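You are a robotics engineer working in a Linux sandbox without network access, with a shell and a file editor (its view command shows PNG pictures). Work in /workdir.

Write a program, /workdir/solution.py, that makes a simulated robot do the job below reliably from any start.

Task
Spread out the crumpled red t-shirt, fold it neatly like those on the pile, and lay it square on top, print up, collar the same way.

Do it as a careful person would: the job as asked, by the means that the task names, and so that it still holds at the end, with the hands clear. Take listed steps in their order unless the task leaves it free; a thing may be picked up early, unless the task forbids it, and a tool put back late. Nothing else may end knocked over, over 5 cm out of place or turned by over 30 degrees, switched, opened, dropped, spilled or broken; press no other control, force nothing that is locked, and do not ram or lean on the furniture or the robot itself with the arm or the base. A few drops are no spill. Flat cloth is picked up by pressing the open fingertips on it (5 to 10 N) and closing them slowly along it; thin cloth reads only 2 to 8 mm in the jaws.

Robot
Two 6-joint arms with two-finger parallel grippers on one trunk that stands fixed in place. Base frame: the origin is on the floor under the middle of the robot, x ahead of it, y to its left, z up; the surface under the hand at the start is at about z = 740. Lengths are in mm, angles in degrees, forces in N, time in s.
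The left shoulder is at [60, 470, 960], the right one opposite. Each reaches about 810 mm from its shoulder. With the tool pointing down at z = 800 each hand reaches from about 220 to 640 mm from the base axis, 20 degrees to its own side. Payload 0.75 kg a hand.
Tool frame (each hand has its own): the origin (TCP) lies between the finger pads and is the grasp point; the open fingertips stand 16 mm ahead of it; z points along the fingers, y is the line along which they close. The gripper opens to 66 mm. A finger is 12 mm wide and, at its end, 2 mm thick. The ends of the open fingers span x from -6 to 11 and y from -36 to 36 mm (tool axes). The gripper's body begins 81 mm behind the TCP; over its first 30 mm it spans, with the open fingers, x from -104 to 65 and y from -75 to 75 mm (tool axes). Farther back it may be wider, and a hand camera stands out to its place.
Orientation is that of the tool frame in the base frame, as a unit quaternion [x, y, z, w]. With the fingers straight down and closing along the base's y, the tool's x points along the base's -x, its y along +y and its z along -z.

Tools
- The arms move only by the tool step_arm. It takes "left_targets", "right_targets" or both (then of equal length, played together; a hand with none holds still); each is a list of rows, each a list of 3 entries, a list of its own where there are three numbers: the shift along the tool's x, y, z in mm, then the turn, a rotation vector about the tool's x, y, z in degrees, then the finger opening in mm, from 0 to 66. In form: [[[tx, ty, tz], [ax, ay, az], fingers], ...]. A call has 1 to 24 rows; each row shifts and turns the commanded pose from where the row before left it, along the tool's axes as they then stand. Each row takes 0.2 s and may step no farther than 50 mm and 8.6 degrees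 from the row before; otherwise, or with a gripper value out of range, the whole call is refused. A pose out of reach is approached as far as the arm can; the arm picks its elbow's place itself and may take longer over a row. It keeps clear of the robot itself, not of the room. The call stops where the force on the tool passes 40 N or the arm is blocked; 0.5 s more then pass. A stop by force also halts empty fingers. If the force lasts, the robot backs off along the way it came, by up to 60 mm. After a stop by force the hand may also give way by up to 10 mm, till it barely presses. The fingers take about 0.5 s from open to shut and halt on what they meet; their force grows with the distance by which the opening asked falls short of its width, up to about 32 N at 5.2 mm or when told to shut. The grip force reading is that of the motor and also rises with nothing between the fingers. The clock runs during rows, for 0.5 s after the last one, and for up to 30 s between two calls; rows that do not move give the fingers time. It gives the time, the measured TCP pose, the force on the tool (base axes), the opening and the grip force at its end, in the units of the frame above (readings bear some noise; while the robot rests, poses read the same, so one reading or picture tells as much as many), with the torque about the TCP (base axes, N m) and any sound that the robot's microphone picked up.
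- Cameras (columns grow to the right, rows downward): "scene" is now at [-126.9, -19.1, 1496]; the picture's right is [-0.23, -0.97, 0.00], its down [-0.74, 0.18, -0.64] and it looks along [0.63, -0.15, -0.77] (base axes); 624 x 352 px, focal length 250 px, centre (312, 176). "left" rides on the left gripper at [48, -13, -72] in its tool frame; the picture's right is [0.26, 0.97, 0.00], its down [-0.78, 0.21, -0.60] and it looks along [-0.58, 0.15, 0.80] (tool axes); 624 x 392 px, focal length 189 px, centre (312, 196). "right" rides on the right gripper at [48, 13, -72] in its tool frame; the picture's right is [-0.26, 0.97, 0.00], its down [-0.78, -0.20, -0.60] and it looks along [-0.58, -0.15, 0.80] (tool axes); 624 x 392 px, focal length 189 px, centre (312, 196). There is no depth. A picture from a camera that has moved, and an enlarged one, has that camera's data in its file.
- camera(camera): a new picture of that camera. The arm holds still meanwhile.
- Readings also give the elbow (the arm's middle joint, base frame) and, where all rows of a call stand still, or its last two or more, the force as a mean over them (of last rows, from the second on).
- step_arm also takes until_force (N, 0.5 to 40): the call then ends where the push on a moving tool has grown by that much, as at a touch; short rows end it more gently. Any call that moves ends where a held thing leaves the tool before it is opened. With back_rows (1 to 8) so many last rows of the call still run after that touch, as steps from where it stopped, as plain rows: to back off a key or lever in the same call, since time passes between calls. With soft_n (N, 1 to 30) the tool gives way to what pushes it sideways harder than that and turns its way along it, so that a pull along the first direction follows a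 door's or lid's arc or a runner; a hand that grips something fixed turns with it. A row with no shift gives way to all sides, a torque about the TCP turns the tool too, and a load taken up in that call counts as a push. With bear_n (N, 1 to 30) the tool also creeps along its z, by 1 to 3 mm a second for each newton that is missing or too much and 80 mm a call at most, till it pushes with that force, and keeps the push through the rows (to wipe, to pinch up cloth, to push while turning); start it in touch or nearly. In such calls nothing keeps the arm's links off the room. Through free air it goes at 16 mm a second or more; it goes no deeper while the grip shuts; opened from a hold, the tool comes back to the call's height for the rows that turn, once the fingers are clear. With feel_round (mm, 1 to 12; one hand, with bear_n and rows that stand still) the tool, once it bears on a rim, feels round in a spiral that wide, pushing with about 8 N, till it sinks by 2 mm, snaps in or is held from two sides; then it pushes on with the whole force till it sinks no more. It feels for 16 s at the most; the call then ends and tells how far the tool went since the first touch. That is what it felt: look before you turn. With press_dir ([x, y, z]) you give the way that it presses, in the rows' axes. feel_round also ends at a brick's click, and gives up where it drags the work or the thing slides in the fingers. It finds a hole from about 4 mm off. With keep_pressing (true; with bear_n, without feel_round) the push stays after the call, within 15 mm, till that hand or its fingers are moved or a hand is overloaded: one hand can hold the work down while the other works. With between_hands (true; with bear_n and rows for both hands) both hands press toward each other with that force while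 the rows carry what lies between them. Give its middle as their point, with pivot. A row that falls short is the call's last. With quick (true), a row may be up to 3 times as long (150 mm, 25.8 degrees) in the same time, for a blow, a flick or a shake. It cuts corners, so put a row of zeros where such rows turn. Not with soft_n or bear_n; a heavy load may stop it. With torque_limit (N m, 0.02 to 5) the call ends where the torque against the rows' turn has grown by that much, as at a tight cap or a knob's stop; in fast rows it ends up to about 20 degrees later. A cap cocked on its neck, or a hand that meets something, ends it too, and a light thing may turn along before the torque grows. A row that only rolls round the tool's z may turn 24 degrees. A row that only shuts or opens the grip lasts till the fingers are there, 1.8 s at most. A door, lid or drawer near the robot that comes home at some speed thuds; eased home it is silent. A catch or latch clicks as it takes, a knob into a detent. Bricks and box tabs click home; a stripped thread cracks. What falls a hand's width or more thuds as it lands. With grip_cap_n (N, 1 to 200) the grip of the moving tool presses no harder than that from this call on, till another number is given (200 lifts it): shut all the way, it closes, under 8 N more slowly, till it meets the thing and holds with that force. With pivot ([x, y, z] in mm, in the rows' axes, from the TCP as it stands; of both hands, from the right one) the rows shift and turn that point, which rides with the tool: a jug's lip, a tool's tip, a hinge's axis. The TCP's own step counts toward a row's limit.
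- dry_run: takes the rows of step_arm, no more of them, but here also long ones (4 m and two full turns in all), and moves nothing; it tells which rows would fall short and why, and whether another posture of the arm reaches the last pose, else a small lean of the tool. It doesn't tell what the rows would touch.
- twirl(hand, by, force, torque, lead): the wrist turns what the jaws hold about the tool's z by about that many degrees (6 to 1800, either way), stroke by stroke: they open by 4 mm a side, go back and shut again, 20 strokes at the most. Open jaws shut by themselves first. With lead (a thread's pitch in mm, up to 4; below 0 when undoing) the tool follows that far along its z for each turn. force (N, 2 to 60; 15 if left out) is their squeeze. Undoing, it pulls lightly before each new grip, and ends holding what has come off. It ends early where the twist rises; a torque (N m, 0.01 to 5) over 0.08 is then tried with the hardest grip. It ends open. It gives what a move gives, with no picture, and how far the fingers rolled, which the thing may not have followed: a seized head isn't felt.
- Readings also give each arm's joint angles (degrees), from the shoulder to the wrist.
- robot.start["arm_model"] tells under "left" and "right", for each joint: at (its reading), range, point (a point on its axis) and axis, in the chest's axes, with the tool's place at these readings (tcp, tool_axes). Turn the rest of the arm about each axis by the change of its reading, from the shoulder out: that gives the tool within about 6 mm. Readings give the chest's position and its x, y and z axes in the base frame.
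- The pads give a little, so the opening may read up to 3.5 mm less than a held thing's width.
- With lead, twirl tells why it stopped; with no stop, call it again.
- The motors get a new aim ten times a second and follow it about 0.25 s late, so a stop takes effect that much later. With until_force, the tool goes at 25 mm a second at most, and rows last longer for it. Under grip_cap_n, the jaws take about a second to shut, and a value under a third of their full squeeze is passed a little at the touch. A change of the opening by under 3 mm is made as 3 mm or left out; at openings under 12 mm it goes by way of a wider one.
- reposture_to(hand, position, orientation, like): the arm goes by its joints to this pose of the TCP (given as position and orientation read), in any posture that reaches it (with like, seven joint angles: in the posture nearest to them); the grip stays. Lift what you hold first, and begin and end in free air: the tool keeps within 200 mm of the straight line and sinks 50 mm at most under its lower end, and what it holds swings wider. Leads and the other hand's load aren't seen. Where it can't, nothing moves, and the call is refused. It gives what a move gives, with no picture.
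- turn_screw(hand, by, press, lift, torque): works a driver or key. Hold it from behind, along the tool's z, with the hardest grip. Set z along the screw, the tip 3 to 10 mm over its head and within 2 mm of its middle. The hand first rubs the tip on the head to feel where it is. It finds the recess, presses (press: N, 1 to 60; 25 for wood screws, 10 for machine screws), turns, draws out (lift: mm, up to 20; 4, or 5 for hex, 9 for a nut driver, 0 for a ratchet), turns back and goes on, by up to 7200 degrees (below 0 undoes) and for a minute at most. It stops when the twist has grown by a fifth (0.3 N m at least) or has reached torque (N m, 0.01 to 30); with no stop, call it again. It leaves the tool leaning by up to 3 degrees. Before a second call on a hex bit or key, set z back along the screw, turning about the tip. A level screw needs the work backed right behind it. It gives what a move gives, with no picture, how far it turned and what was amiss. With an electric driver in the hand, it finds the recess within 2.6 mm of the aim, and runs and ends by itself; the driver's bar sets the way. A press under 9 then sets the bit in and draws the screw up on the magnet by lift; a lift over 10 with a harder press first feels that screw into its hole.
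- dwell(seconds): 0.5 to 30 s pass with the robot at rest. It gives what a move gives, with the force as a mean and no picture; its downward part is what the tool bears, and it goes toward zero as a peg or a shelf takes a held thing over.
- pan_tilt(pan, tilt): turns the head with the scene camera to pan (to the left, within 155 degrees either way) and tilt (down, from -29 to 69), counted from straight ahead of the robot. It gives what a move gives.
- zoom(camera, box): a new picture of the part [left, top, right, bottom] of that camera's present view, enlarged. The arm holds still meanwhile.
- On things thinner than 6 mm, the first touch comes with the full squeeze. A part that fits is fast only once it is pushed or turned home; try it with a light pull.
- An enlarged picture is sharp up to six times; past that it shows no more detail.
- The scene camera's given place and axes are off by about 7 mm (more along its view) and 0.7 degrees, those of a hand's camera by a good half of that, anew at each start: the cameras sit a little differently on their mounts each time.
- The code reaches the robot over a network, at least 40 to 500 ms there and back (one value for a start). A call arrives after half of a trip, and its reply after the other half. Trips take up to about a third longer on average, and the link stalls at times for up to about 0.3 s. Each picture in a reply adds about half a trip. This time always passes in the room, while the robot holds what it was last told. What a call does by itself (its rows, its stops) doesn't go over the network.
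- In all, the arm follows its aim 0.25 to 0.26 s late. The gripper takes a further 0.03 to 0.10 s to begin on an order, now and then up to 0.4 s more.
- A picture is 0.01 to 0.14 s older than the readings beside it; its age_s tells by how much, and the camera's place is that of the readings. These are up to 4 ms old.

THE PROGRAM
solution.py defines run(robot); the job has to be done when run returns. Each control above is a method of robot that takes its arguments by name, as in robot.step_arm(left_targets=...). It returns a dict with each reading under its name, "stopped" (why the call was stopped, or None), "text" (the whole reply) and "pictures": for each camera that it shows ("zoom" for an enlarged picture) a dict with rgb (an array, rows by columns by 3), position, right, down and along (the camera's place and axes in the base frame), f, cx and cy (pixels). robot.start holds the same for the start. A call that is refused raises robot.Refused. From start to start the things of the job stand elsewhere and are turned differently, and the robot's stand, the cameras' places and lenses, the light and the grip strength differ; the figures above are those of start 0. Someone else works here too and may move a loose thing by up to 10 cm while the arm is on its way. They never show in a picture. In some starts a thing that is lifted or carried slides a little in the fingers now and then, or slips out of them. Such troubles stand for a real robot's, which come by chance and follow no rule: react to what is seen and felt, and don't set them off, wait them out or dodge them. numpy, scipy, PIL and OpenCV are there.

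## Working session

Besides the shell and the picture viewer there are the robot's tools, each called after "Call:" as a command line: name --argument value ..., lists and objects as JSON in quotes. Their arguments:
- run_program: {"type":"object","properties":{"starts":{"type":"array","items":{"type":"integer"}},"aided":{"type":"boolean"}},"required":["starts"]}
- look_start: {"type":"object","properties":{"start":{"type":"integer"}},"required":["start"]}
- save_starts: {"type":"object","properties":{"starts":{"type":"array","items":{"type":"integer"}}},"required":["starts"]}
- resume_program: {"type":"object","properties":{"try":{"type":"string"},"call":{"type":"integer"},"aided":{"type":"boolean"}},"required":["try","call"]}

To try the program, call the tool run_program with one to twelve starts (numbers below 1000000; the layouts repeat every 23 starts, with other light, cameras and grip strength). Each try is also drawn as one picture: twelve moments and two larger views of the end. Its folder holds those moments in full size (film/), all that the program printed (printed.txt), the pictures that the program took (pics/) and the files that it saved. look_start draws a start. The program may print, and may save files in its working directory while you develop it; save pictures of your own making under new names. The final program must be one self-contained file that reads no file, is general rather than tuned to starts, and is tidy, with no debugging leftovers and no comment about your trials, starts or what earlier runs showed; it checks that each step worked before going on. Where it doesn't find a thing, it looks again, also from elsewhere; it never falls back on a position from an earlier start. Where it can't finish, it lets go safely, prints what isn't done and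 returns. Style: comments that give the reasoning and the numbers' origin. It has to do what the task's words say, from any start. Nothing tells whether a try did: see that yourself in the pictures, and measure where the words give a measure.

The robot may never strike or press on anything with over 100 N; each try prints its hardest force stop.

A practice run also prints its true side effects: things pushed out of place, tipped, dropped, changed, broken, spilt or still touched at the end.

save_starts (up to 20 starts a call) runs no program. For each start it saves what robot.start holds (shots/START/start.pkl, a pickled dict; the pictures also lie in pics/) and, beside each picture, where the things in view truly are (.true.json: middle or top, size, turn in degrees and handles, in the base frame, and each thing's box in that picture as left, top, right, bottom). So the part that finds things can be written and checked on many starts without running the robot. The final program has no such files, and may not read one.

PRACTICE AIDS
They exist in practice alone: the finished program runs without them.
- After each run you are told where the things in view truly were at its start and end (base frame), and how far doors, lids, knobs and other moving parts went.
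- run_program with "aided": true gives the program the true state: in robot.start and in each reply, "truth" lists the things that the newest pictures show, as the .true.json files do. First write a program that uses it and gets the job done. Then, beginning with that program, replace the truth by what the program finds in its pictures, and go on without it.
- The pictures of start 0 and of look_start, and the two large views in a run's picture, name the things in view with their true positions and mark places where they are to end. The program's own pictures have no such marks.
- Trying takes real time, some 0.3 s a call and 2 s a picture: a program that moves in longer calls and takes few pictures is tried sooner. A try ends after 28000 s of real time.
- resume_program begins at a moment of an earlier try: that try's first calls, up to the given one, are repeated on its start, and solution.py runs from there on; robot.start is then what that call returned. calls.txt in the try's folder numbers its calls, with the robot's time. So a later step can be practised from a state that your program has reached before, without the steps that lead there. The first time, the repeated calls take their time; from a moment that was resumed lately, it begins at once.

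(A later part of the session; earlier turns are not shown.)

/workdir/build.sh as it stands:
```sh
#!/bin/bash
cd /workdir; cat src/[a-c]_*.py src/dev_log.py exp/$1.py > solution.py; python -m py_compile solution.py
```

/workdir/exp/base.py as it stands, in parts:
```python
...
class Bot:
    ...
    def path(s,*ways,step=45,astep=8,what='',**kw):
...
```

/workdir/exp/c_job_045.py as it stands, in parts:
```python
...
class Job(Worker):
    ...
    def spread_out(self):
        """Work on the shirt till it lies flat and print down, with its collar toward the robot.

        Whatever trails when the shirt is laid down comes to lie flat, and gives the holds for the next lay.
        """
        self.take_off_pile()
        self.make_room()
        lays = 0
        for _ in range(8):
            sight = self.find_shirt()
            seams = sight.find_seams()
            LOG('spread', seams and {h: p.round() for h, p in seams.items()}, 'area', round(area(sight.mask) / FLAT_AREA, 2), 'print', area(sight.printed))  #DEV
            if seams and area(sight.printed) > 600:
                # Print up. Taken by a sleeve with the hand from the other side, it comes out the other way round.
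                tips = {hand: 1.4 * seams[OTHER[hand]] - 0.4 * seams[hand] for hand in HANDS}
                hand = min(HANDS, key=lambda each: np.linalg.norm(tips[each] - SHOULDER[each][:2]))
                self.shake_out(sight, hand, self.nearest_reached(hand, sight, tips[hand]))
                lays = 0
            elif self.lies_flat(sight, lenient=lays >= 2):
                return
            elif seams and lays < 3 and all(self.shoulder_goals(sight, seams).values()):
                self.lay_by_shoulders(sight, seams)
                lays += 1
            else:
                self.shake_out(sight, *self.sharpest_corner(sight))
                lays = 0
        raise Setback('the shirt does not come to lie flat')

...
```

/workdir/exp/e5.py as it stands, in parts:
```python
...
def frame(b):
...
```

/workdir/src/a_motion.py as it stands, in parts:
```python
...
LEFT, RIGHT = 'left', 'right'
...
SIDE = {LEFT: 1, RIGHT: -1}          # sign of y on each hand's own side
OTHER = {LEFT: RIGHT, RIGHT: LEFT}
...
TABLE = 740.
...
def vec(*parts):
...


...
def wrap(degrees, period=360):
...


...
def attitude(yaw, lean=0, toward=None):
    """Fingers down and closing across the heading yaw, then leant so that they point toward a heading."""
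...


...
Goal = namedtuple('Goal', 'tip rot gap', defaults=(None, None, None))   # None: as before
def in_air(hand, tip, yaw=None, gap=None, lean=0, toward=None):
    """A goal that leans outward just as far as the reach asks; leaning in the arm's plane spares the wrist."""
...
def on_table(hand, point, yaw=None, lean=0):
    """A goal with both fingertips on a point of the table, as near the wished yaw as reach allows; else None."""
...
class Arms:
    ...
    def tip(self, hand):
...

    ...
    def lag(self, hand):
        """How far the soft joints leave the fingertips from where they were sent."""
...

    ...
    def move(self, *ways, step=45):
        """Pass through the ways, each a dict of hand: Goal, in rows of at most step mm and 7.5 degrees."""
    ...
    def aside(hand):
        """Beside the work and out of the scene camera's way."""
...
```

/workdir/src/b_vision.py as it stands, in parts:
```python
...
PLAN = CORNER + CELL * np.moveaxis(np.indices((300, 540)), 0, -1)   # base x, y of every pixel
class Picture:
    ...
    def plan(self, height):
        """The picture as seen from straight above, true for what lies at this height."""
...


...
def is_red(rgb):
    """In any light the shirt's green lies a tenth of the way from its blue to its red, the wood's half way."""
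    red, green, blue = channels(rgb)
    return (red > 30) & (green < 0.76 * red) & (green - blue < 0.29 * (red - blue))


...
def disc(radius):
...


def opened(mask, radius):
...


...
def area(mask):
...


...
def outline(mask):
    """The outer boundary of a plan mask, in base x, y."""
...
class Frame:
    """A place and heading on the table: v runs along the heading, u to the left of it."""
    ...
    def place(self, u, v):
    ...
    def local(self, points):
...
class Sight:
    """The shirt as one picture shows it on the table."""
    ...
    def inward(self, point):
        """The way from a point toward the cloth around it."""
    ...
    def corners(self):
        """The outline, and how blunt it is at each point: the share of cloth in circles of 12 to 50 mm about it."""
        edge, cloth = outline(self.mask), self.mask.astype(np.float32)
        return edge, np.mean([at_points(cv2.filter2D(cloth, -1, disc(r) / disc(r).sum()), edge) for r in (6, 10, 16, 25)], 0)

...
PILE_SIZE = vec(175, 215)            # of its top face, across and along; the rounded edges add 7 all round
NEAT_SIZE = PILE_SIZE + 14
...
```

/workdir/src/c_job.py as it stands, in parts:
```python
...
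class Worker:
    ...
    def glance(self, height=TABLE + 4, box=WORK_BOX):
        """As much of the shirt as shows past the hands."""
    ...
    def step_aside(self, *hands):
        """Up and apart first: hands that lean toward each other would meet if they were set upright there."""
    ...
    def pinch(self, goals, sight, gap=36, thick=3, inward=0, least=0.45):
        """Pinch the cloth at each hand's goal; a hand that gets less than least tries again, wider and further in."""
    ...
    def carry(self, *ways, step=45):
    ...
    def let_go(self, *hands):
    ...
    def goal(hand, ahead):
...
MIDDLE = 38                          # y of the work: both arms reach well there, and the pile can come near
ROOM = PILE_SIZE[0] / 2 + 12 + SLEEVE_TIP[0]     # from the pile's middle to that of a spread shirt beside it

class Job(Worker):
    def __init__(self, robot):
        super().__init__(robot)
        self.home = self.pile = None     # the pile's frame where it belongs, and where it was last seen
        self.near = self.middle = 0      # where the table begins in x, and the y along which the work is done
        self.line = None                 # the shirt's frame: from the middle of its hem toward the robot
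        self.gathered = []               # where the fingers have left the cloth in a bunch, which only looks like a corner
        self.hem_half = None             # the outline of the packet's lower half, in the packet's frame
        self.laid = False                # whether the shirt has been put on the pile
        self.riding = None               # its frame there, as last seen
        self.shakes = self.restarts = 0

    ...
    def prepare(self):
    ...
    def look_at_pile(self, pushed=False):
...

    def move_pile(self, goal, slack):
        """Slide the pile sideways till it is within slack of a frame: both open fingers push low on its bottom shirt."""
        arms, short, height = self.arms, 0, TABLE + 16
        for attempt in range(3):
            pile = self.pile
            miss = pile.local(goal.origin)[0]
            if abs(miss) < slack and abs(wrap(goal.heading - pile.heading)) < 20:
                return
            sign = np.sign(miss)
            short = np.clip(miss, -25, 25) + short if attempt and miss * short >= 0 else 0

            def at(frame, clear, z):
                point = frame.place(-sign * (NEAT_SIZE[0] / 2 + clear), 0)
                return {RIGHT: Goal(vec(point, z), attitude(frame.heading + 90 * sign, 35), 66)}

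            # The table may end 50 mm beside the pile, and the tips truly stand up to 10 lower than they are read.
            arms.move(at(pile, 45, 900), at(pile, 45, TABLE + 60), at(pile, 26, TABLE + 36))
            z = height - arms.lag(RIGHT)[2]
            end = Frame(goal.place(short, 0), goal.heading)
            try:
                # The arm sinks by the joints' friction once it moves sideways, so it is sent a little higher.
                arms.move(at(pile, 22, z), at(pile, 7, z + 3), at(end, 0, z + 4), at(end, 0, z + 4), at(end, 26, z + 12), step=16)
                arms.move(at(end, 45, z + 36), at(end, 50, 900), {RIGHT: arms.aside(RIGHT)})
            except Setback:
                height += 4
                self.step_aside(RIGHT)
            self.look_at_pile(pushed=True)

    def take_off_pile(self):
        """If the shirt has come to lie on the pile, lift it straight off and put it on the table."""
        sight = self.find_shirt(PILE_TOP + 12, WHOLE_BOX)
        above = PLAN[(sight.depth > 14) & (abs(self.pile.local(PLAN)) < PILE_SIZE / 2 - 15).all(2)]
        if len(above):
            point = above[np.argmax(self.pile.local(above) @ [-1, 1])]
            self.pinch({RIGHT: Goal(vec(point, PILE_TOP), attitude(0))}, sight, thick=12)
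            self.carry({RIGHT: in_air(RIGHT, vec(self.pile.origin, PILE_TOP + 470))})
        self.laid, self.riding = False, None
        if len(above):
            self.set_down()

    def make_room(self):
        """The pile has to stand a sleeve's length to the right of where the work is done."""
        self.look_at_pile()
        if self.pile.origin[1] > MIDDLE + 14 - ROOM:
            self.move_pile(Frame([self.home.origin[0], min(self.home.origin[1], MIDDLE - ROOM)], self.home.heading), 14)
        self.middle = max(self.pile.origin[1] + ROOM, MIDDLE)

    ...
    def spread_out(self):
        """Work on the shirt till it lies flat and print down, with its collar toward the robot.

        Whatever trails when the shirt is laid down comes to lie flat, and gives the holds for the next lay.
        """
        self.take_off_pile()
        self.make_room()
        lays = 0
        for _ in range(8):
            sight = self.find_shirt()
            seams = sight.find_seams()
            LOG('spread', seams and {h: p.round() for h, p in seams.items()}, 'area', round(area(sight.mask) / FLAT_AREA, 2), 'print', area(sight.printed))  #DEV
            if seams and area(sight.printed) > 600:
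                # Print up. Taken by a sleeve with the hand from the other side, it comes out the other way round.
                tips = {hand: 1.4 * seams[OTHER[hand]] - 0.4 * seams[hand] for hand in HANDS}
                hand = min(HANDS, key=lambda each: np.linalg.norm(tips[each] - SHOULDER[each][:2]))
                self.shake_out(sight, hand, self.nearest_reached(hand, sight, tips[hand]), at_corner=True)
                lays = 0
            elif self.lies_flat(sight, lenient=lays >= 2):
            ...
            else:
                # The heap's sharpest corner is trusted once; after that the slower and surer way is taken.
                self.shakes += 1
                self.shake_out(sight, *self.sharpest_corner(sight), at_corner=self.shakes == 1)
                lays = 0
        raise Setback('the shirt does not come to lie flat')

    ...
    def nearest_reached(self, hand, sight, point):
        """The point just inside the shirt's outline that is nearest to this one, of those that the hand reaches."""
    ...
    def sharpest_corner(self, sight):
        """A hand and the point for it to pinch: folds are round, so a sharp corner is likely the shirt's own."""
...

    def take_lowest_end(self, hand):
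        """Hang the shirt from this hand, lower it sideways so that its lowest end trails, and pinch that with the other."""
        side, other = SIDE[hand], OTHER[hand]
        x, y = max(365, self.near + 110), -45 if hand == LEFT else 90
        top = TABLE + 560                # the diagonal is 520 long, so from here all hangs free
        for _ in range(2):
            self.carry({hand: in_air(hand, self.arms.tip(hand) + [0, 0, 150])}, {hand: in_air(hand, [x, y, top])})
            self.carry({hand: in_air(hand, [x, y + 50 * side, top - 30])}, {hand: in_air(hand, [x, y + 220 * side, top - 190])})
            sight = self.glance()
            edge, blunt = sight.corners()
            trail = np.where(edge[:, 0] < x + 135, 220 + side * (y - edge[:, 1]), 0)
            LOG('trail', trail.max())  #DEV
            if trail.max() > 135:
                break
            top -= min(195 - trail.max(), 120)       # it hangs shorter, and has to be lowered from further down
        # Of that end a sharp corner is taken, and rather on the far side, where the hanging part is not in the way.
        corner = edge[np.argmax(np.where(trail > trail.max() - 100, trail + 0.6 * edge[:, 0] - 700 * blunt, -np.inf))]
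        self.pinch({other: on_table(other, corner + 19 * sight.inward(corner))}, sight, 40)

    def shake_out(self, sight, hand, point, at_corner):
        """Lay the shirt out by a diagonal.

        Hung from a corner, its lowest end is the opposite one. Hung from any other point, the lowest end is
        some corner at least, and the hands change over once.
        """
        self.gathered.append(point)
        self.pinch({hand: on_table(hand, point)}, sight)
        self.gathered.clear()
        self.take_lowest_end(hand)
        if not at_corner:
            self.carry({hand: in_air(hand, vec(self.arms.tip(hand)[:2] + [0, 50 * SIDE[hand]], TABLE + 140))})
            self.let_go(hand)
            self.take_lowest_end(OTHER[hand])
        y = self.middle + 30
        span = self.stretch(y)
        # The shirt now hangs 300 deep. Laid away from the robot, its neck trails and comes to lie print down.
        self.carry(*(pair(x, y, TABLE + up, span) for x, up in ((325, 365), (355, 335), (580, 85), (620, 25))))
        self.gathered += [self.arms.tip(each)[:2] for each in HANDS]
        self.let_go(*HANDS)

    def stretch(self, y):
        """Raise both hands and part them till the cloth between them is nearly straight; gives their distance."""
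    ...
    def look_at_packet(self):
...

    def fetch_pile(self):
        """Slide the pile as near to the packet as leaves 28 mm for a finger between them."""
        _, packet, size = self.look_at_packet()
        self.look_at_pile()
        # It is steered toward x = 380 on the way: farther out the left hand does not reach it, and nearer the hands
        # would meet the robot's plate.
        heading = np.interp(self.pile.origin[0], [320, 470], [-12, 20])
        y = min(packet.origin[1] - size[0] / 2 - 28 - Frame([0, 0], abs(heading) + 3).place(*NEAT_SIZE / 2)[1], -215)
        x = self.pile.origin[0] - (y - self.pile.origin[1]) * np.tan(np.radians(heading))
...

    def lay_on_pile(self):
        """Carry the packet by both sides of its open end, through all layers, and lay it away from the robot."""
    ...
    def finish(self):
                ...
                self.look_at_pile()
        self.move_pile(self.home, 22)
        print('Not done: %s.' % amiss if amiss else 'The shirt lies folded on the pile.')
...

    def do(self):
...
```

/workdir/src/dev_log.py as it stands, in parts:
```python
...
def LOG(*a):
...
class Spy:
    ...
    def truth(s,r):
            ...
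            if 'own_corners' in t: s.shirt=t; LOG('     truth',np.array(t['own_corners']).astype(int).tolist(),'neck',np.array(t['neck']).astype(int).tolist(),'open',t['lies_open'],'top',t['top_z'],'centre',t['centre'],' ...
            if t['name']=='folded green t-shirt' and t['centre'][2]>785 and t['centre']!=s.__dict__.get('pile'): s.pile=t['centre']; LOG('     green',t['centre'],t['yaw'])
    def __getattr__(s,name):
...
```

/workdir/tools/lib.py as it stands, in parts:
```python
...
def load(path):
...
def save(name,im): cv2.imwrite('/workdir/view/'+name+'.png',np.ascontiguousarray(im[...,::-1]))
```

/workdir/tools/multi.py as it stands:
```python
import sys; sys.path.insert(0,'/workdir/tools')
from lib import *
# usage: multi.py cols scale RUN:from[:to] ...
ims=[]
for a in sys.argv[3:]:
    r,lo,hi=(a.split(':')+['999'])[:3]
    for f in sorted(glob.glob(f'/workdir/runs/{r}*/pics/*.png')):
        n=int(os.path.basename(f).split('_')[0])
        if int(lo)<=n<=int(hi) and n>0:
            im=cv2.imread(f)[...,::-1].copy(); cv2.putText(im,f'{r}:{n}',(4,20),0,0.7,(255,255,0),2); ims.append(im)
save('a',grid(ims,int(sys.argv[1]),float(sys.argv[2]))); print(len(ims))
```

```bash
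cd /workdir; r=runs/048_start43; grep -v "truth\|widths\|^hover\|^chain" $r/log.txt | awk '/^strip/{f=1} f' | grep -v "zoom" | tail -62 | cut -c1-230; python tools/multi.py 4 0.6 048_start43:125
```

```text
95 t=161.8 real=14 step_arm wipe_off<fold_in_half | l [619, 101, 779] F[-7, 4, -4] gap 23.7/0 w[6, 60, -27] | r [629, -60, 784] F[-8, -5, -1] gap 24.0/0 w[12, 47, -36]
96 t=165.3 real=6 step_arm step_aside<wipe_off | l [305, 468, 980] F[8, -1, 1] gap 39.6/0 w[0, 77, 0] | r [306, -464, 979] F[7, 0, 1] gap 39.9/0 w[1, 77, 0]
packet [492.   7.] 5.9 [194. 212.] out 2.4995252798909604 print 2432.0
demand the packet is not neat True
packet [492.   8.] 5.9 [194. 211.] out 2.574897019906132 print 2436.0
demand the packet is not neat True
pile at [ 464. -312.] 4
100 t=170.9 real=4 step_arm move_pile<fetch_pile | r [473, -429, 781] F[2, -1, 3] gap 66.0/0 w[40, 61, -131]
101 t=173.8 real=5 step_arm move_pile<fetch_pile | r [478, -355, 766] F[-7, 1, 3] gap 66.0/0 w[38, 65, -131]
     green [455.0, -242.0, 792.0] -75.0
102 t=178.3 real=4 step_arm move_pile<fetch_pile | r [301, -468, 978] F[7, 0, 0] gap 39.9/0 w[2, 77, -1]
pile at [ 447. -247.] 17
packet [492.   7.] 5.9 [194. 211.] out 2.675392673259722 print 2436.0
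demand the packet is not neat True
tail 156.1837137559014 grip [542.4500781  12.6337876] {'left': np.float64(68.32202894743783), 'right': np.float64(-65.7175222014659)} tops [ 99.51769752 101.        ]
105 t=182.4 real=3 step_arm pinch<lay_on_pile | l [533, 84, 800] F[-8, 6, 2] gap 65.7/0 w[18, 24, 28] | r [546, -53, 806] F[-11, -9, 2] gap 66.0/0 w[17, 57, 23]
107 t=183.8 real=4 step_arm press_and_shut<pinch | l [537, 81, 767] F[-8, 6, 4] gap 65.7/0 w[20, 21, 26] | r [550, -51, 762] F[-11, -8, 3] gap 66.0/0 w[18, 53, 22]
108 t=184.8 real=6 step_arm press_and_shut<pinch | l [538, 80, 759] F[-9, 7, 5] gap 65.7/0 w[21, 20, 25] | r [552, -49, 756] F[-15, -11, 9] gap 66.0/0 w[18, 53, 22]
109 t=185.7 real=6 step_arm press_and_shut<pinch | l [540, 77, 759] F[-9, 7, 10] gap 65.4/0 w[22, 19, 24] | r [552, -48, 756] F[-14, -12, 9] gap 66.0/0 w[18, 53, 22]
110 t=186.9 real=11 step_arm press_and_shut<pinch | l [540, 74, 748] F[8, -8, -1] gap 7.5/29 w[23, 18, 24] | r [553, -46, 751] F[2, 3, -1] gap 27.3/2 w[18, 52, 22]
    !! stopped in row 3 (right hand): the force on the tool passed its limit at 40 N (the readings are from after the stop); the commanded pose is now the measured one ['stopped in row 3 (right hand): the force on the tool passed 
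SETBACK lay_on_pile a move ended early: stopped in row 3 (right hand): the force on the tool passed its limit at 40 N (the readings are from after the stop); the commanded pose is now the measured one
111 t=193.6 real=57 step_arm let_go<set_down | l [539, 70, 751] F[2, -2, 2] gap 30.3/0 w[23, 18, 24] | r [550, -42, 752] F[0, 0, 0] gap 30.6/0 w[19, 52, 22]
112 t=197.3 real=17 step_arm step_aside<let_go | l [302, 470, 986] F[8, 0, 2] gap 40.5/0 w[1, 78, -1] | r [304, -470, 981] F[7, 0, 1] gap 39.6/0 w[1, 77, -1]
packet [493.   3.] 1.4 [186. 210.] out 5.195021984152817 print 2068.0
demand the packet is not neat True
tail 155.7239706449526 grip [543.28478048   4.1100815 ] {'left': np.float64(65.11809983818213), 'right': np.float64(-65.7175222014659)} tops [92.11809984 95.        ]
114 t=201.1 real=3 step_arm pinch<lay_on_pile | l [541, 74, 807] F[-9, 6, 2] gap 66.0/0 w[22, 28, 20] | r [547, -64, 813] F[-8, -6, 2] gap 65.4/0 w[15, 53, 27]
116 t=202.7 real=3 step_arm press_and_shut<pinch | l [541, 69, 765] F[-9, 7, 4] gap 66.0/0 w[25, 24, 17] | r [549, -60, 769] F[3, 2, 5] gap 65.4/0 w[17, 47, 25]
117 t=203.7 real=4 step_arm press_and_shut<pinch | l [542, 69, 757] F[-11, 9, 7] gap 66.0/0 w[26, 23, 16] | r [550, -57, 765] F[-8, -3, 8] gap 64.8/0 w[17, 46, 24]
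     green [455.0, -238.0, 810.0] -74.0
118 t=205.1 real=13 step_arm press_and_shut<pinch | l [547, 60, 747] F[-7, 6, 9] gap 8.1/23 w[26, 22, 17] | r [550, -51, 747] F[-10, -6, 11] gap 8.1/32 w[17, 45, 25]
     green [456.0, -232.0, 803.0] -75.0
119 t=208.0 real=40 step_arm carry<lay_on_pile | l [450, 57, 982] F[-1, 2, -6] gap 8.1/23 w[7, 47, 43] | r [456, -51, 980] F[0, 0, -6] gap 7.8/33 w[10, 68, 39]
     green [456.0, -235.0, 792.0] -74.0
pile at [ 448. -241.] 18
121 t=211.4 real=29 step_arm carry<steer | l [336, -223, 1014] F[-4, 20, -3] gap 7.8/22 w[-38, 41, 115] | r [366, -322, 1016] F[9, 2, 0] gap 7.8/33 w[25, 74, -12]
122 t=212.5 real=12 step_arm carry<steer | l [339, -224, 965] F[0, -5, 3] gap 7.8/22 w[-39, 39, 116] | r [371, -320, 968] F[0, 0, 3] gap 7.8/32 w[26, 64, -18]
123 t=214.2 real=13 step_arm carry<steer | l [412, -195, 906] F[-7, 18, -1] gap 7.8/22 w[-30, 40, 103] | r [444, -300, 907] F[-7, -1, 0] gap 7.8/32 w[28, 58, -20]
124 t=215.5 real=10 step_arm carry<steer | l [466, -178, 859] F[2, -4, 4] gap 7.8/22 w[-38, 26, 110] | r [502, -281, 854] F[-7, -1, 2] gap 7.8/32 w[29, 55, -21]
125 t=216.9 real=17 step_arm carry<steer | l [478, -174, 821] F[0, -2, 2] gap 7.8/21 w[-82, 16, 155] | r [514, -276, 820] F[-8, -2, 3] gap 7.8/32 w[30, 52, -23]
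misfit 2.9
trial 0 [-12.  -1.] 6.0 miss 24.819072820664488 at [array([54., 50., 19.]), array([-54.,  51.,  18.])] grip 50.556863280657055
127 t=220.1 real=29 step_arm carry<lay_on_pile | l [334, -223, 970] F[6, -23, 0] gap 7.8/22 w[-38, 41, 115] | r [365, -323, 993] F[1, 0, -5] gap 7.8/32 w[25, 70, -15]
128 t=221.3 real=8 step_arm carry<steer | l [335, -199, 997] F[5, -18, 0] gap 7.8/21 w[-26, 47, 96] | r [361, -302, 1003] F[8, 1, 1] gap 7.8/32 w[24, 68, -4]
129 t=222.5 real=8 step_arm carry<steer | l [344, -192, 987] F[-4, 10, -2] gap 7.8/21 w[-24, 48, 95] | r [368, -300, 969] F[1, 1, 4] gap 7.8/32 w[25, 60, -7]
130 t=224.0 real=11 step_arm carry<steer | l [418, -177, 910] F[-8, 16, 0] gap 7.8/22 w[-20, 43, 87] | r [437, -284, 907] F[-7, -2, 0] gap 7.8/32 w[27, 54, -12]
131 t=225.3 real=10 step_arm carry<steer | l [477, -167, 857] F[-4, 7, 3] gap 7.8/22 w[-23, 28, 89] | r [499, -270, 852] F[-8, -2, 2] gap 7.8/32 w[29, 51, -14]
132 t=226.5 real=13 step_arm carry<steer | l [487, -165, 824] F[-1, -3, 2] gap 7.8/22 w[-44, 15, 110] | r [510, -270, 821] F[-9, -1, 2] gap 7.8/32 w[30, 48, -17]
misfit 2.8
trial 1 [0. 9.] -4.5 miss 13.254182814343338 at [array([60., 61., 22.]), array([-47.,  50.,  19.])] grip 50.556863280657055
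134 t=229.0 real=26 step_arm wipe_off<lay_on_pile | l [468, -116, 825] F[-2, 2, -6] gap 37.8/0 w[-12, 47, 76] | r [520, -311, 842] F[0, 1, -6] gap 37.8/0 w[29, 55, -19]
     green [456.0, -228.0, 792.0] -72.0
135 t=232.9 real=7 step_arm step_aside<wipe_off | l [303, 469, 985] F[6, 0, 0] gap 40.8/0 w[1, 78, -1] | r [302, -470, 980] F[7, 0, 1] gap 40.8/0 w[1, 77, -1]
on pile [11.  7.] -4.5 [199. 205.] out 8.567471760018122 edges [ 28.  -2.   2. -12.]
demand the shirt does not lie square on the pile False
on pile [12.  7.] -5.0 [199. 205.] out 7.801780214521074 edges [ 28.  -1.   2. -12.]
138 t=237.3 real=4 step_arm move_pile<finish | r [414, -124, 787] F[1, 2, 2] gap 65.7/0 w[-27, 89, 134]
139 t=240.1 real=18 step_arm move_pile<finish | r [462, -162, 766] F[-11, -12, 2] gap 65.7/0 w[-24, 97, 138]
     green [472.0, -276.0, 792.0] -88.0
140 t=244.2 real=3 step_arm move_pile<finish | r [300, -471, 980] F[7, 0, 1] gap 39.9/0 w[1, 77, -1]
pile at [ 465. -287.] 8
11
```

View /workdir/view/a.png

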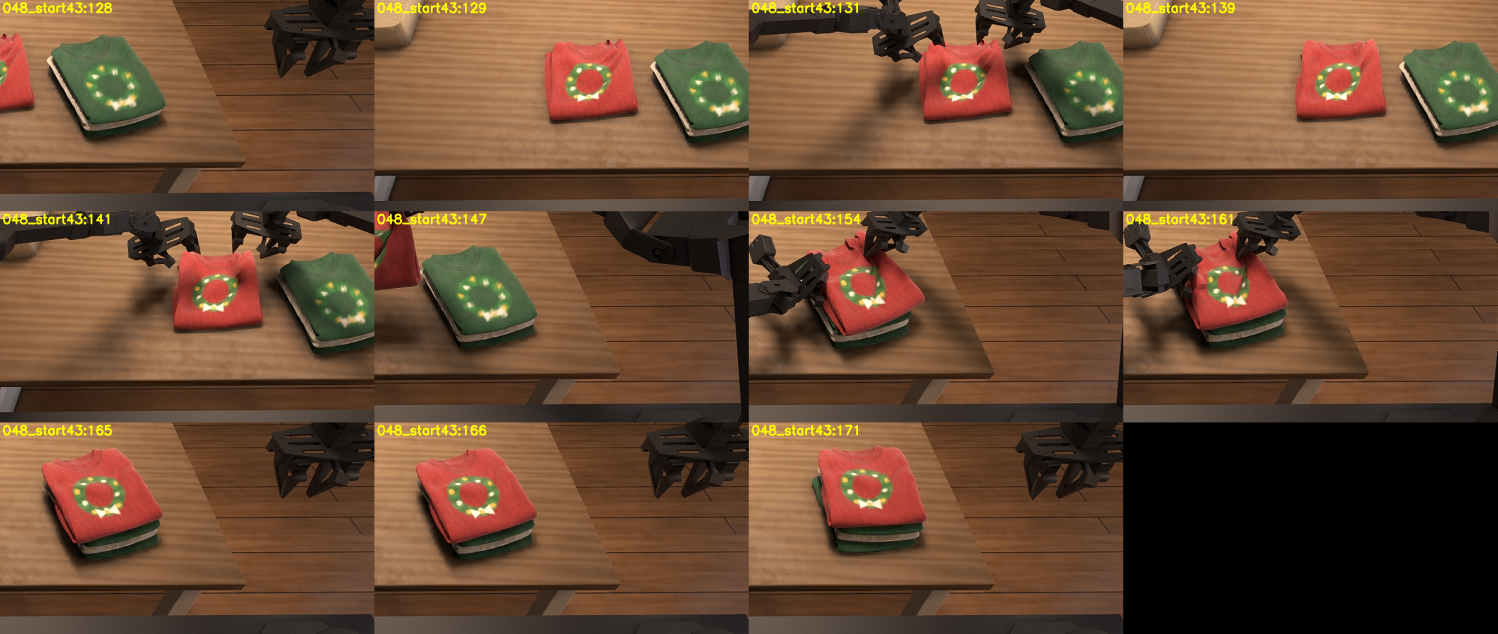

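```bash
cd /workdir && python tools/tr.py 048_start43 && cp view/a.png view/b.png; r=runs/048_start44; grep -v "truth\|widths\|^hover\|^[0-9]* t=" $r/log.txt | cut -c1-230; python tools/looks.py 048_start44 4 '^spread|^trail|^strip|SETBACK'
```

```text
     green [370.0, -381.0, 792.0] -90.0
calibrated 4 [0.   0.51 0.  ]
pile at [ 351. -377.] 2
pile [ 350.72058663 -376.9986481 ] 2.0 near 214.0
pile at [ 351. -377.] 2
chain left 56 190 283
chain right 72 183 277
spread None area 0.34 print 0.0
trail 199.0
span 414.218457076611 sag 14.783696540137043 slack 1.4070365023220073
chain left 65 167 338
chain right 79 168 325
spread None area 0.54 print 0.0
SETBACK spread_out the shirt has been moved
pile at [ 351. -377.] 2
chain left 65 167 338
chain right 79 169 325
spread None area 0.54 print 0.0
trail 133.0
trail 233.0
trail 78.0
trail 230.0
span 327.5811889397793 sag 51.201397869875564 slack 21.340933544355508
span 346.7880291296992 sag 43.10755185922244 slack 14.289313134282073
chain left 63 184 290
chain right 54 178 306
spread None area 0.43 print 1220.0
trail 195.0
trail 154.0
span 386.1445527687293 sag 99.18170970525352 slack 67.9331887123545
span 447.2844226098483 sag 58.40058810672599 slack 20.333839909206617
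chain left 67 198 318
chain right 62 199 310
spread None area 0.65 print 2040.0
trail 39.0
trail 163.0
trail 220.0
span 423.3018191333483 sag 77.018429359523 slack 37.36869340275109
span 456.9336431958243 sag 46.488101064681814 slack 12.612442807434876
chain left 78 195 281
chain right 55 195 370
spread {'right': array([401., 100.]), 'left': array([528., 269.])} area 0.58 print 0.0
spread {'left': array([284., 173.]), 'right': array([281., -98.])} area 0.9 print 0.0
line [647.  22.] 177.8 shown [419. 308. 311. 212.] amiss [-8.1 -2.2 -7.1  2.5]
line [647.  23.] 177.9 shown [419. 309. 311. 212.] amiss [-7.8 -2.1 -6.3  2.7]
fold at -183.00000000000037 110.68703987500324 123.99999999999982 shift [60.  5.] more 60.02444785000388
fold at -82.49999999999969 92.50000000000036 92.50000000000036 shift [-6. -0.] more 6.000000000000085
strip [629.  21.] 177.9 length 405.0 top 97.0 all 135.0
hem left 121.19978549731391 -14.576660537882713
strip [629.  21.] 177.9 length 405.0 top 100.0 all 134.0
hem right 134.14363192869513 29.877200484315228
```

View /workdir/view/b.png

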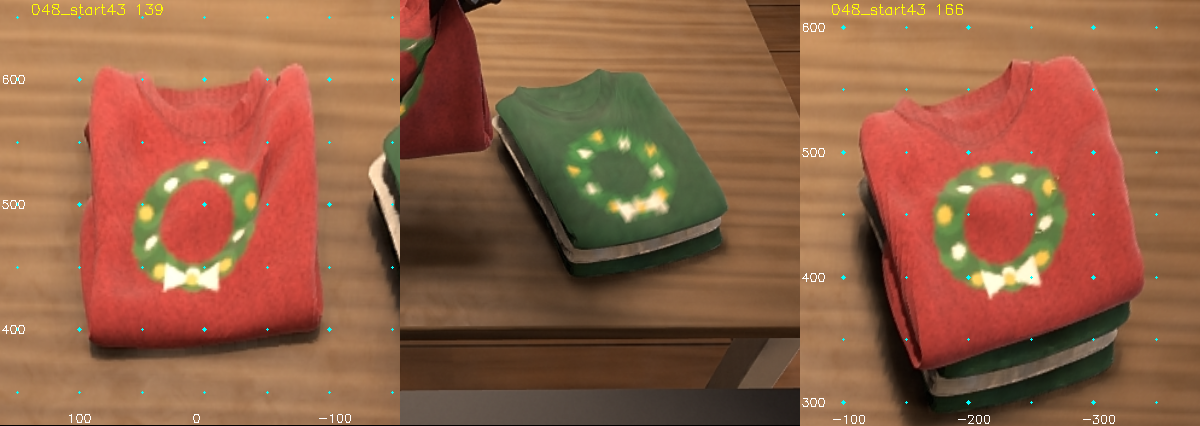

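View /workdir/view/a.png

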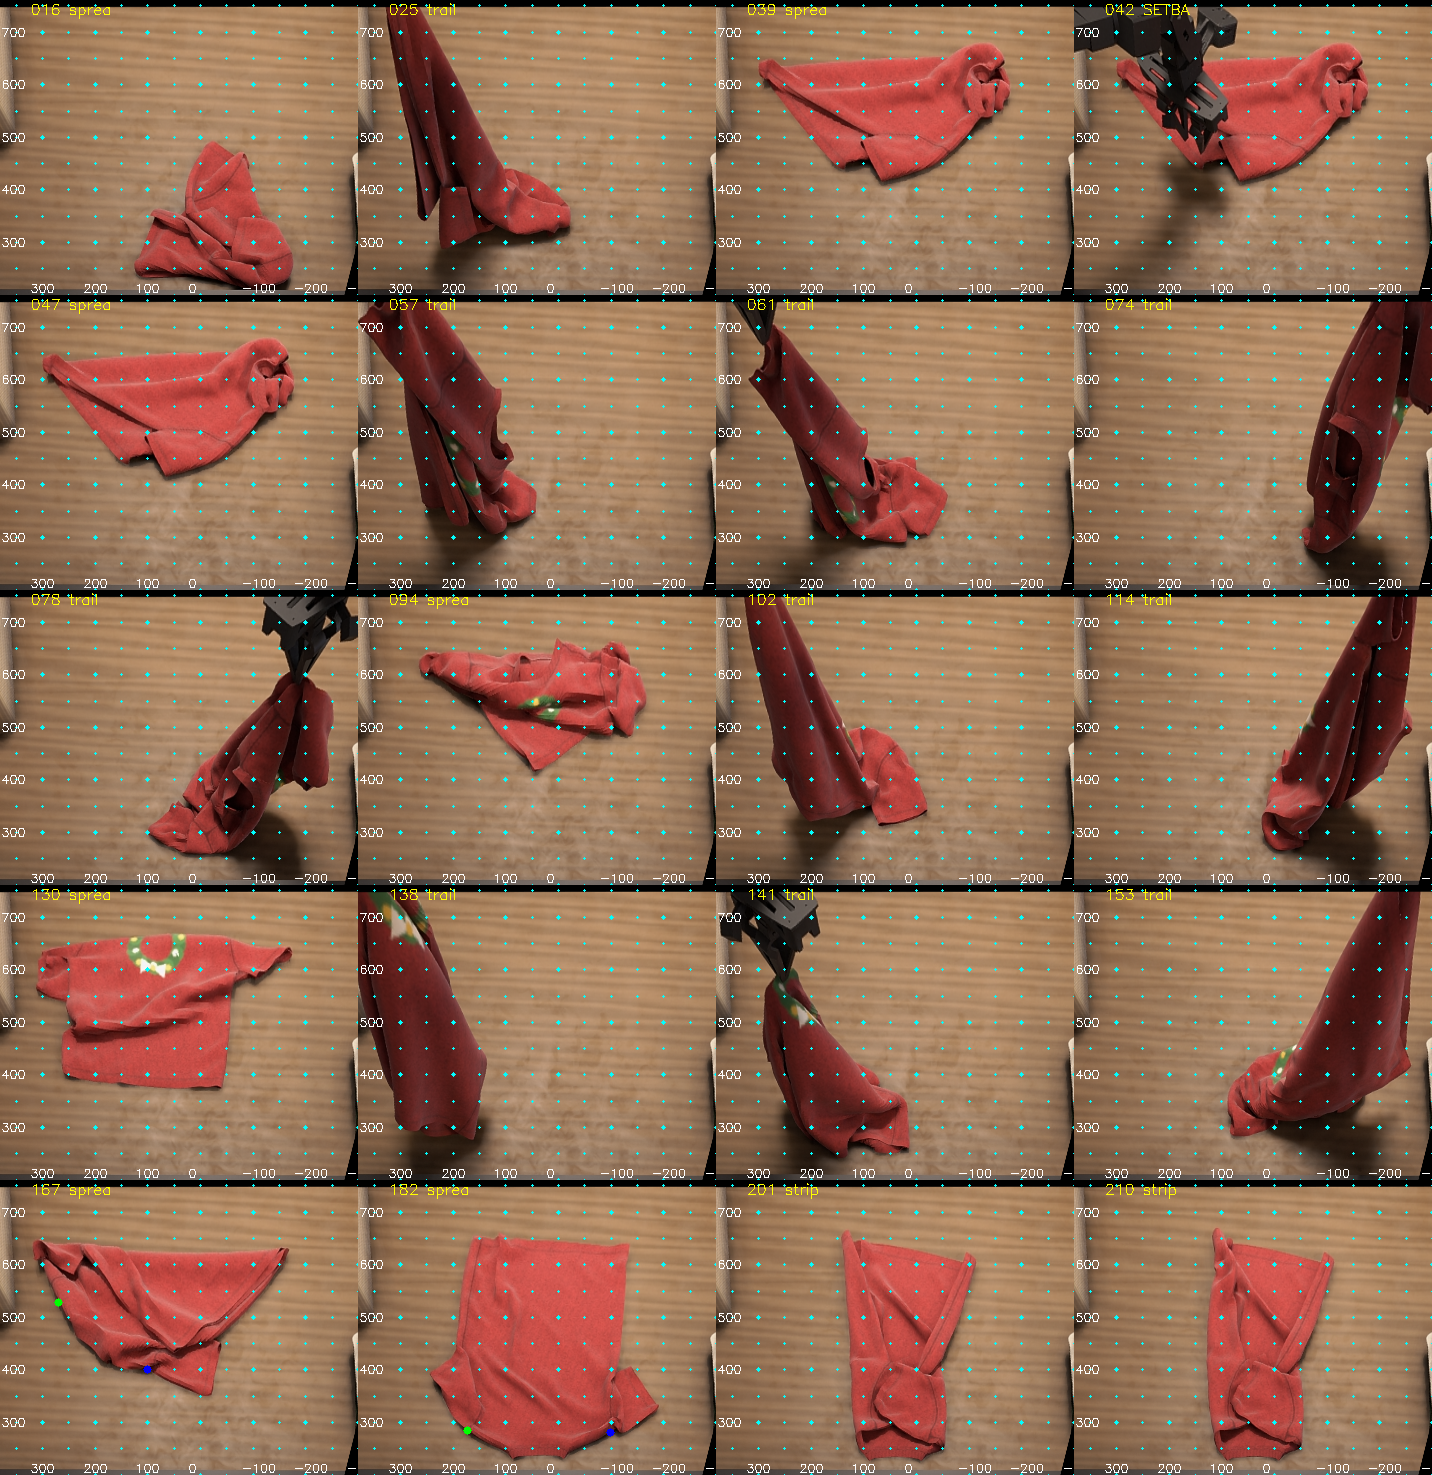

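```bash
cd /workdir && for r in runs/04[0-8]*; do echo $r $(grep "^span\|^spread\|^trail" $r/log.txt | awk '/^span/{printf "span %d+%d ",$2,$6} /^trail/{printf "t%d ",$2} /^spread/{printf "[%s] ", ($2=="None")?"none":"OK"}'); done
python - <<'E'
import sys; sys.path.insert(0,'/workdir/tools'); from looks import *
a=S.Sight(pic('048_start44:039')); p=pic('048_start44:042'); b=S.Sight(p)
m=S.opened(b.mask&(a.depth<-14),3); print(S.area(m), S.PLAN[m].mean(0))
im=p.plan(744).copy(); im[m]=(0,255,255); im[b.printed]=(255,255,0); save('a',cv2.resize(im[::-1,::-1],None,fx=2,fy=2))
E
grep "pinch<shake_out" runs/048_start44/log.txt | cut -c1-150
```

```text
runs/040_start4
runs/041_start22 [none] span 424+25 span 447+11 [none] [none] span 388+21 span 407+15 [none] span 380+0 [none] [none] span 417+14 span 430+8 [OK] [none] span 412+19 span 430+5 [OK] span 393+0 [OK]
runs/041_start8 [none] span 430+24 span 452+13 [OK] [OK] [OK] [OK] span 400+2 [OK] [OK] [OK]
runs/042_start12 [none] span 427+16 span 442+14 [OK] [none] span 423+23 span 444+13 [OK] [OK]
runs/042_start3 [none] span 401+32 span 431+18 [OK] [OK] [OK] [OK] span 386+26 span 409+18 [none] [none] span 386+54 span 435+24 [none] span 432+35 span 464+28 [OK]
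runs/043_start16 [none] span 402+31 span 431+15 [OK] [OK] [OK] [OK]
runs/043_start7 [none] span 425+22 span 445+20 [OK] [OK]
runs/044_start0 [none] span 423+34 span 453+26 [OK] [OK] [OK]
runs/044_start20 [none] span 396+13 span 408+10 [OK] [OK]
runs/045_start13 [none] span 410+16 span 425+13 [OK] [OK]
runs/045_start14 [none] span 433+24 span 455+16 [OK] [OK] [none] span 386+22 span 407+15 [OK] [OK]
runs/046_start30 [none] span 423+24 span 445+19 [OK] [OK]
runs/046_start39 [none] [none] span 381+24 span 403+12 [OK] [none] [none] [none] [none] span 380+9 [none]
runs/047_start31 [none] t245 t192 span 424+46 span 466+8 [OK] [OK]
runs/047_start39 [none] t193 span 406+29 span 433+12 [OK] [OK]
runs/048_start43 [none] t213 span 414+11 [OK] [OK]
runs/048_start44 [none] t199 span 414+1 [none] [none] t133 t233 t78 t230 span 327+21 span 346+14 [none] t195 t154 span 386+67 span 447+20 [none] t39 t163 t220 span 423+37 span 456+12 [OK] [OK]
2360.0 [691.05084746 165.28135593]
15 t=19.4 real=3 step_arm pinch<shake_out | l [349, 78, 791] F[0, 1, 2] gap 36.1/0 w[0, 59, 0]
33 t=52.3 real=2 step_arm pinch<shake_out | l [458, 138, 790] F[-4, 3, 2] gap 36.1/0 w[0, 64, 0]
40 t=61.0 real=3 step_arm pinch<shake_out | l [434, 59, 793] F[2, -3, 2] gap 36.1/0 w[0, 72, 0]
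76 t=126.5 real=5 step_arm pinch<shake_out | l [435, 43, 792] F[4, -4, 3] gap 35.8/0 w[0, 74, 0]
106 t=181.9 real=4 step_arm pinch<shake_out | l [649, 127, 790] F[1, -1, 3] gap 35.6/0 w[0, 48, 0]grep: runs/040_start4/log.txt: No such file or directory
```

View /workdir/view/a.png

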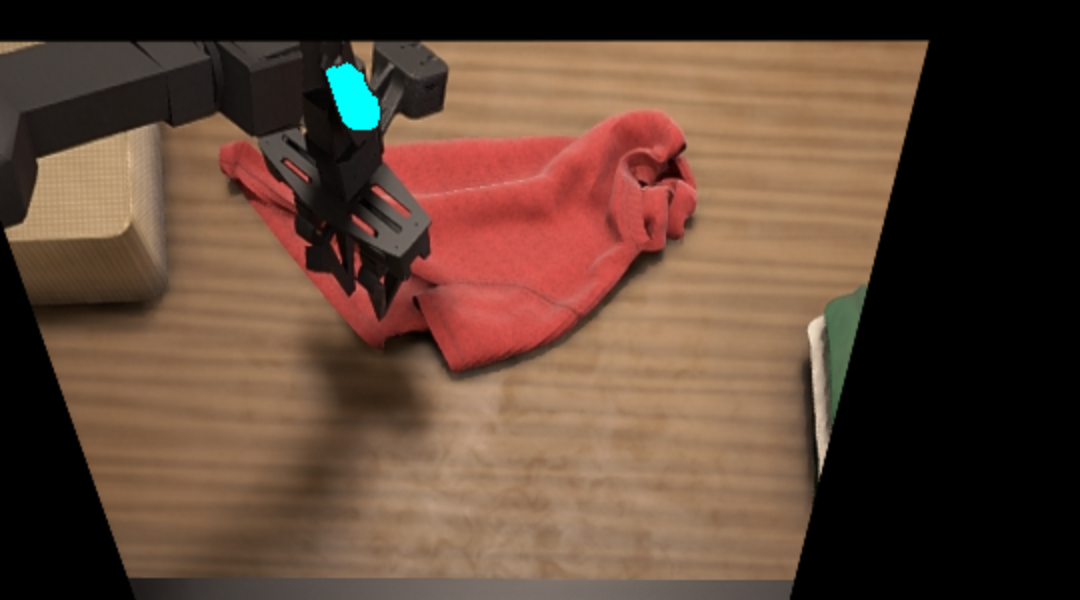

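```bash
cd /workdir && python - <<'E'
import sys; sys.path.insert(0,'/workdir/tools'); from looks import *
a=S.Sight(pic('048_start44:039')); p=pic('048_start44:042'); b=S.Sight(p)
m=S.opened(b.mask&(a.depth<-14),3); im=p.plan(744); print(np.median(im[m],0),np.median(im[a.mask],0))
for r,n in (('048_start44','025'),('048_start44','153'),('048_start44','078')):
    p=pic(r+':'+n); g=S.Sight(p); im=p.plan(744); print(np.percentile(im[g.mask][:,0],[2,10,50,90]), np.percentile(im[g.mask][:,1]/im[g.mask][:,0].clip(1),[2,50,98]))
E
```

```text
[36. 27. 25.] [181.  73.  67.]
[ 22.  44.  87. 175.] [0.12903226 0.35416667 0.54815771]
[ 58.  65.  84. 153.] [0.27941176 0.36263736 0.65605096]
[ 18.  38.  85. 164.] [0.11111111 0.34848485 0.65419123]
```

```bash
cd /workdir && python - <<'E'
p='src/b_vision.py'; s=open(p).read()
s=s.replace("return (red > 30) & (green < 0.76 * red) & (green - blue < 0.29 * (red - blue))","return (green < np.minimum(0.76 * red, red - 18)) & (green - blue < 0.29 * (red - blue))")
s=s.replace('''        edge, cloth = outline(self.mask), self.mask.astype(np.float32)
''','''        # The print's pale dots would cut notches into an edge that runs through it.
        edge, cloth = outline(self.mask), cv2.dilate(self.printed.astype(np.float32), disc(10)) + self.mask
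''')
open(p,'w').write(s)
p='src/c_job.py'; s=open(p).read()
a=s.index("    def move_pile(self"); b=s.index("    def take_off_pile")
s=s[:a]+'''    def push_pile(self, across, along, heading, height):
        """Shift the pile so far and turn it to a heading: both open fingers push low on a side of its bottom shirt."""
        arms, pile, sign = self.arms, self.pile, np.sign(across)
        end = Frame(pile.place(across, along), heading)

        def at(frame, clear, z):
            # On the line of the push through the pile's middle, so that it does not turn away.
            point = frame.place(-sign * (NEAT_SIZE[0] / 2 + clear), -along / abs(across) * NEAT_SIZE[0] / 2)
            return {RIGHT: Goal(vec(point, z), attitude(frame.heading + 90 * sign, 35), 66)}

        arms.move(at(pile, 45, 900), at(pile, 45, TABLE + 60), at(pile, 26, TABLE + 36))
        z = height - arms.lag(RIGHT)[2]
        # The arm sinks by the joints' friction once it moves sideways, so it is sent a little higher.
        arms.move(at(pile, 22, z), at(pile, 7, z + 3), at(end, 0, z + 4), step=16)  #DEV
        LOG('pushed', arms.tip(RIGHT).round(), arms.lag(RIGHT).round())  #DEV
        arms.move(at(end, 0, z + 4), at(end, 26, z + 12), step=16)
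        arms.move(at(end, 45, z + 36), at(end, 50, 900), {RIGHT: arms.aside(RIGHT)})

    def move_pile(self, goal, slack_across, slack_along=np.inf):
        """Push the pile till it is near a frame. Pushes go across it, slanting by up to 30 degrees."""
        # The table may end 50 mm beside the pile, and the tips truly stand up to 10 lower than they are read.
        height, short = TABLE + 16, 0
        for _ in range(4):
            across, along = self.pile.local(goal.origin)
            if abs(across) < slack_across and abs(along) < slack_along and abs(wrap(goal.heading - self.pile.heading)) < 20:
                return
            if abs(along) > slack_along + 0.58 * abs(across):        # zigzag: out to the right and back
                across = max(min((across - abs(along) / 0.58) / 2, across), -80)
            across += np.sign(across) * max(short, 1)
            aimed = self.pile.place(across, 0)
            try:
                self.push_pile(across, np.clip(along, -0.58 * abs(across), 0.58 * abs(across)), goal.heading, height)
            except Setback:      # the fingers have met the table
                height += 4
                self.step_aside(RIGHT)
            # What a push falls short by is added to the next.
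            short = np.clip(np.sign(across) * self.look_at_pile(pushed=True).local(aimed)[0], 0, 25)

'''+s[b:]
s=s.replace("self.move_pile(Frame([self.home.origin[0], min(self.home.origin[1], MIDDLE - ROOM)], self.home.heading), 14)","self.move_pile(Frame([HANDY, min(self.home.origin[1], MIDDLE - ROOM)], self.home.heading), 14)")
s=s.replace("ROOM = PILE_SIZE","HANDY = 380                          # x for the pile: farther out the left hand is short of it, nearer the hands meet the robot\nROOM = PILE_SIZE",1)
a=s.index("    def fetch_pile(self"); b=s.index("    def lay_on_pile")
s=s[:a]+'''    def fetch_pile(self):
        """Slide the pile as near to the packet as leaves room for the right hand between them."""
        _, packet, size = self.look_at_packet()
        self.look_at_pile()
        y = min(packet.origin[1] - size[0] / 2 - 45 - NEAT_SIZE[0] / 2, -215)
        self.move_pile(Frame([HANDY, y], 0), 14)

'''+s[b:]
s=s.replace("self.move_pile(self.home, 22)","self.move_pile(self.home, 18, 24)")

s=s.replace('''                self.shake_out(sight, hand, self.nearest_reached(hand, sight, tips[hand]), at_corner=True)''','''                self.shake_out(sight, hand, self.nearest_reached(hand, sight, tips[hand]))''')
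s=s.replace('''                # The heap's sharpest corner is trusted once; after that the slower and surer way is taken.
                self.shakes += 1
                self.shake_out(sight, *self.sharpest_corner(sight), at_corner=self.shakes == 1)
''','''                self.shake_out(sight, *self.sharpest_corner(sight))
''')
s=s.replace("self.shakes = self.restarts = 0","self.restarts = 0")
a=s.index("    def take_lowest_end(self"); b=s.index("        y = self.middle + 30\n        span = self.stretch(y)")
s=s[:a]+'''    def take_lowest_end(self, hand):
        """Hang the shirt from this hand, lower it sideways so that its lowest end trails, and pinch that with the other.

        Gives whether it hung as long as it does from a corner.
        """
        side, other = SIDE[hand], OTHER[hand]
        x, y = max(365, self.near + 110), 10 - 85 * side
        top = TABLE + 560                # the diagonal is 520 long, so from here all hangs free
        for lowering in range(2):
            self.carry({hand: in_air(hand, self.arms.tip(hand) + [0, 0, 150])}, {hand: in_air(hand, [x, y, top])})
            # The way is shallow where the end touches down, or it would roll under.
            self.carry(*({hand: in_air(hand, [x, y + side * on, top - down])} for on, down in ((50, 25), (170, 85), (265, 190))))
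            sight = self.glance()
            edge, blunt = sight.corners()
            trail = np.where(edge[:, 0] < x + 135, 265 + side * (y - edge[:, 1]), 0)
            LOG('trail', trail.max())  #DEV
            if trail.max() > 135:
                break
            top -= min(195 - trail.max(), 120)       # it hangs shorter, and has to be lowered from further down
        # Of that end a sharp corner is taken, and rather on the far side, where the hanging part is not in the way.
        corner = edge[np.argmax(np.where(trail > trail.max() - 100, trail + 0.6 * edge[:, 0] - 700 * blunt, -np.inf))]
        self.pinch({other: on_table(other, corner + 19 * sight.inward(corner))}, sight, 40)
        return lowering == 0 and trail.max() > 165

    def shake_out(self, sight, hand, point):
        """Lay the shirt out by a diagonal.

        Hung from a corner, its lowest end is the opposite one. Hung from any other point, the lowest end is
        some corner at least, and the hands change over.
        """
        self.gathered.append(point)
        self.pinch({hand: on_table(hand, point)}, sight)
        self.gathered.clear()
        for changes_left in (2, 1, 0):
            if self.take_lowest_end(hand) or not changes_left:
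                break
            self.carry({hand: in_air(hand, vec(self.arms.tip(hand)[:2], TABLE + 140))})
            self.let_go(hand)
            hand = OTHER[hand]
'''+s[b:]
open(p,'w').write(s)
p='src/dev_log.py'; s=open(p).read()
s=s.replace('''            if t['name']=='folded green t-shirt' and t['centre'][2]>785 and t['centre']!=s.__dict__.get('pile'): s.pile=t['centre']; LOG('     green',t['centre'],t['yaw'])''',
'''        P=[(np.array(t['centre']).astype(int).tolist(),t['yaw']) for t in r.get('truth') or [] if t['name'].startswith('folded')]
        if P and P!=s.__dict__.get('pile'): s.pile=P; LOG('     green',*P)''')
open(p,'w').write(s)
E
cat > exp/full.py <<'E'
def run(robot):
    robot=Spy(robot); j=Job(robot); j.restarts=2
    try: j.do()
    except SystemError as e: print(e)
E
cat > exp/push.py <<'E'
def run(robot):
    robot=Spy(robot); j=Job(robot); j.prepare(); j.make_room(); LOG('-- fetch')
    j.move_pile(Frame([HANDY,-250],0),14); LOG('-- home'); j.move_pile(j.home,18,24)
E
./build.sh push; python - <<'E'
import json,glob
for s in range(23):
    f=glob.glob(f'/workdir/shots/{s}/pics/*scene.true.json')
    d=json.load(open(f[0])); T=d if isinstance(d,list) else d.get('things',d)
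    r=[t for t in T if 'red' in t['name']][0]; g=[t for t in T if 'green' in t['name']][0]
    print(s,g['centre'][:2],r['centre'][:2],min(c[1] for c in r['corners']))
E
```

```text
0 [370.0, -381.0] [394.0, 42.0] -65.0
1 [420.0, -381.0] [411.0, 7.0] -125.0
2 [420.0, -281.0] [389.0, 67.0] -50.0
3 [370.0, -331.0] [413.0, 23.0] -79.0
4 [420.0, -281.0] [407.0, 172.0] 70.0
5 [420.0, -281.0] [410.0, 63.0] -75.0
6 [370.0, -381.0] [371.0, 30.0] -78.0
7 [470.0, -331.0] [475.0, 78.0] -42.0
8 [420.0, -331.0] [452.0, 40.0] -79.0
9 [420.0, -331.0] [398.0, 82.0] -33.0
10 [370.0, -381.0] [372.0, 67.0] -24.0
11 [420.0, -381.0] [421.0, 51.0] -66.0
12 [420.0, -281.0] [362.0, 142.0] 27.0
13 [370.0, -331.0] [337.0, 105.0] -2.0
14 [470.0, -331.0] [451.0, 114.0] -4.0
15 [370.0, -331.0] [340.0, 17.0] -107.0
16 [320.0, -331.0] [308.0, 46.0] -42.0
17 [420.0, -331.0] [383.0, 116.0] 15.0
18 [420.0, -381.0] [414.0, -15.0] -104.0
19 [370.0, -381.0] [390.0, 57.0] -74.0
20 [470.0, -281.0] [487.0, 174.0] 91.0
21 [370.0, -381.0] [321.0, -49.0] -158.0
22 [470.0, -331.0] [493.0, 100.0] -1.0
```

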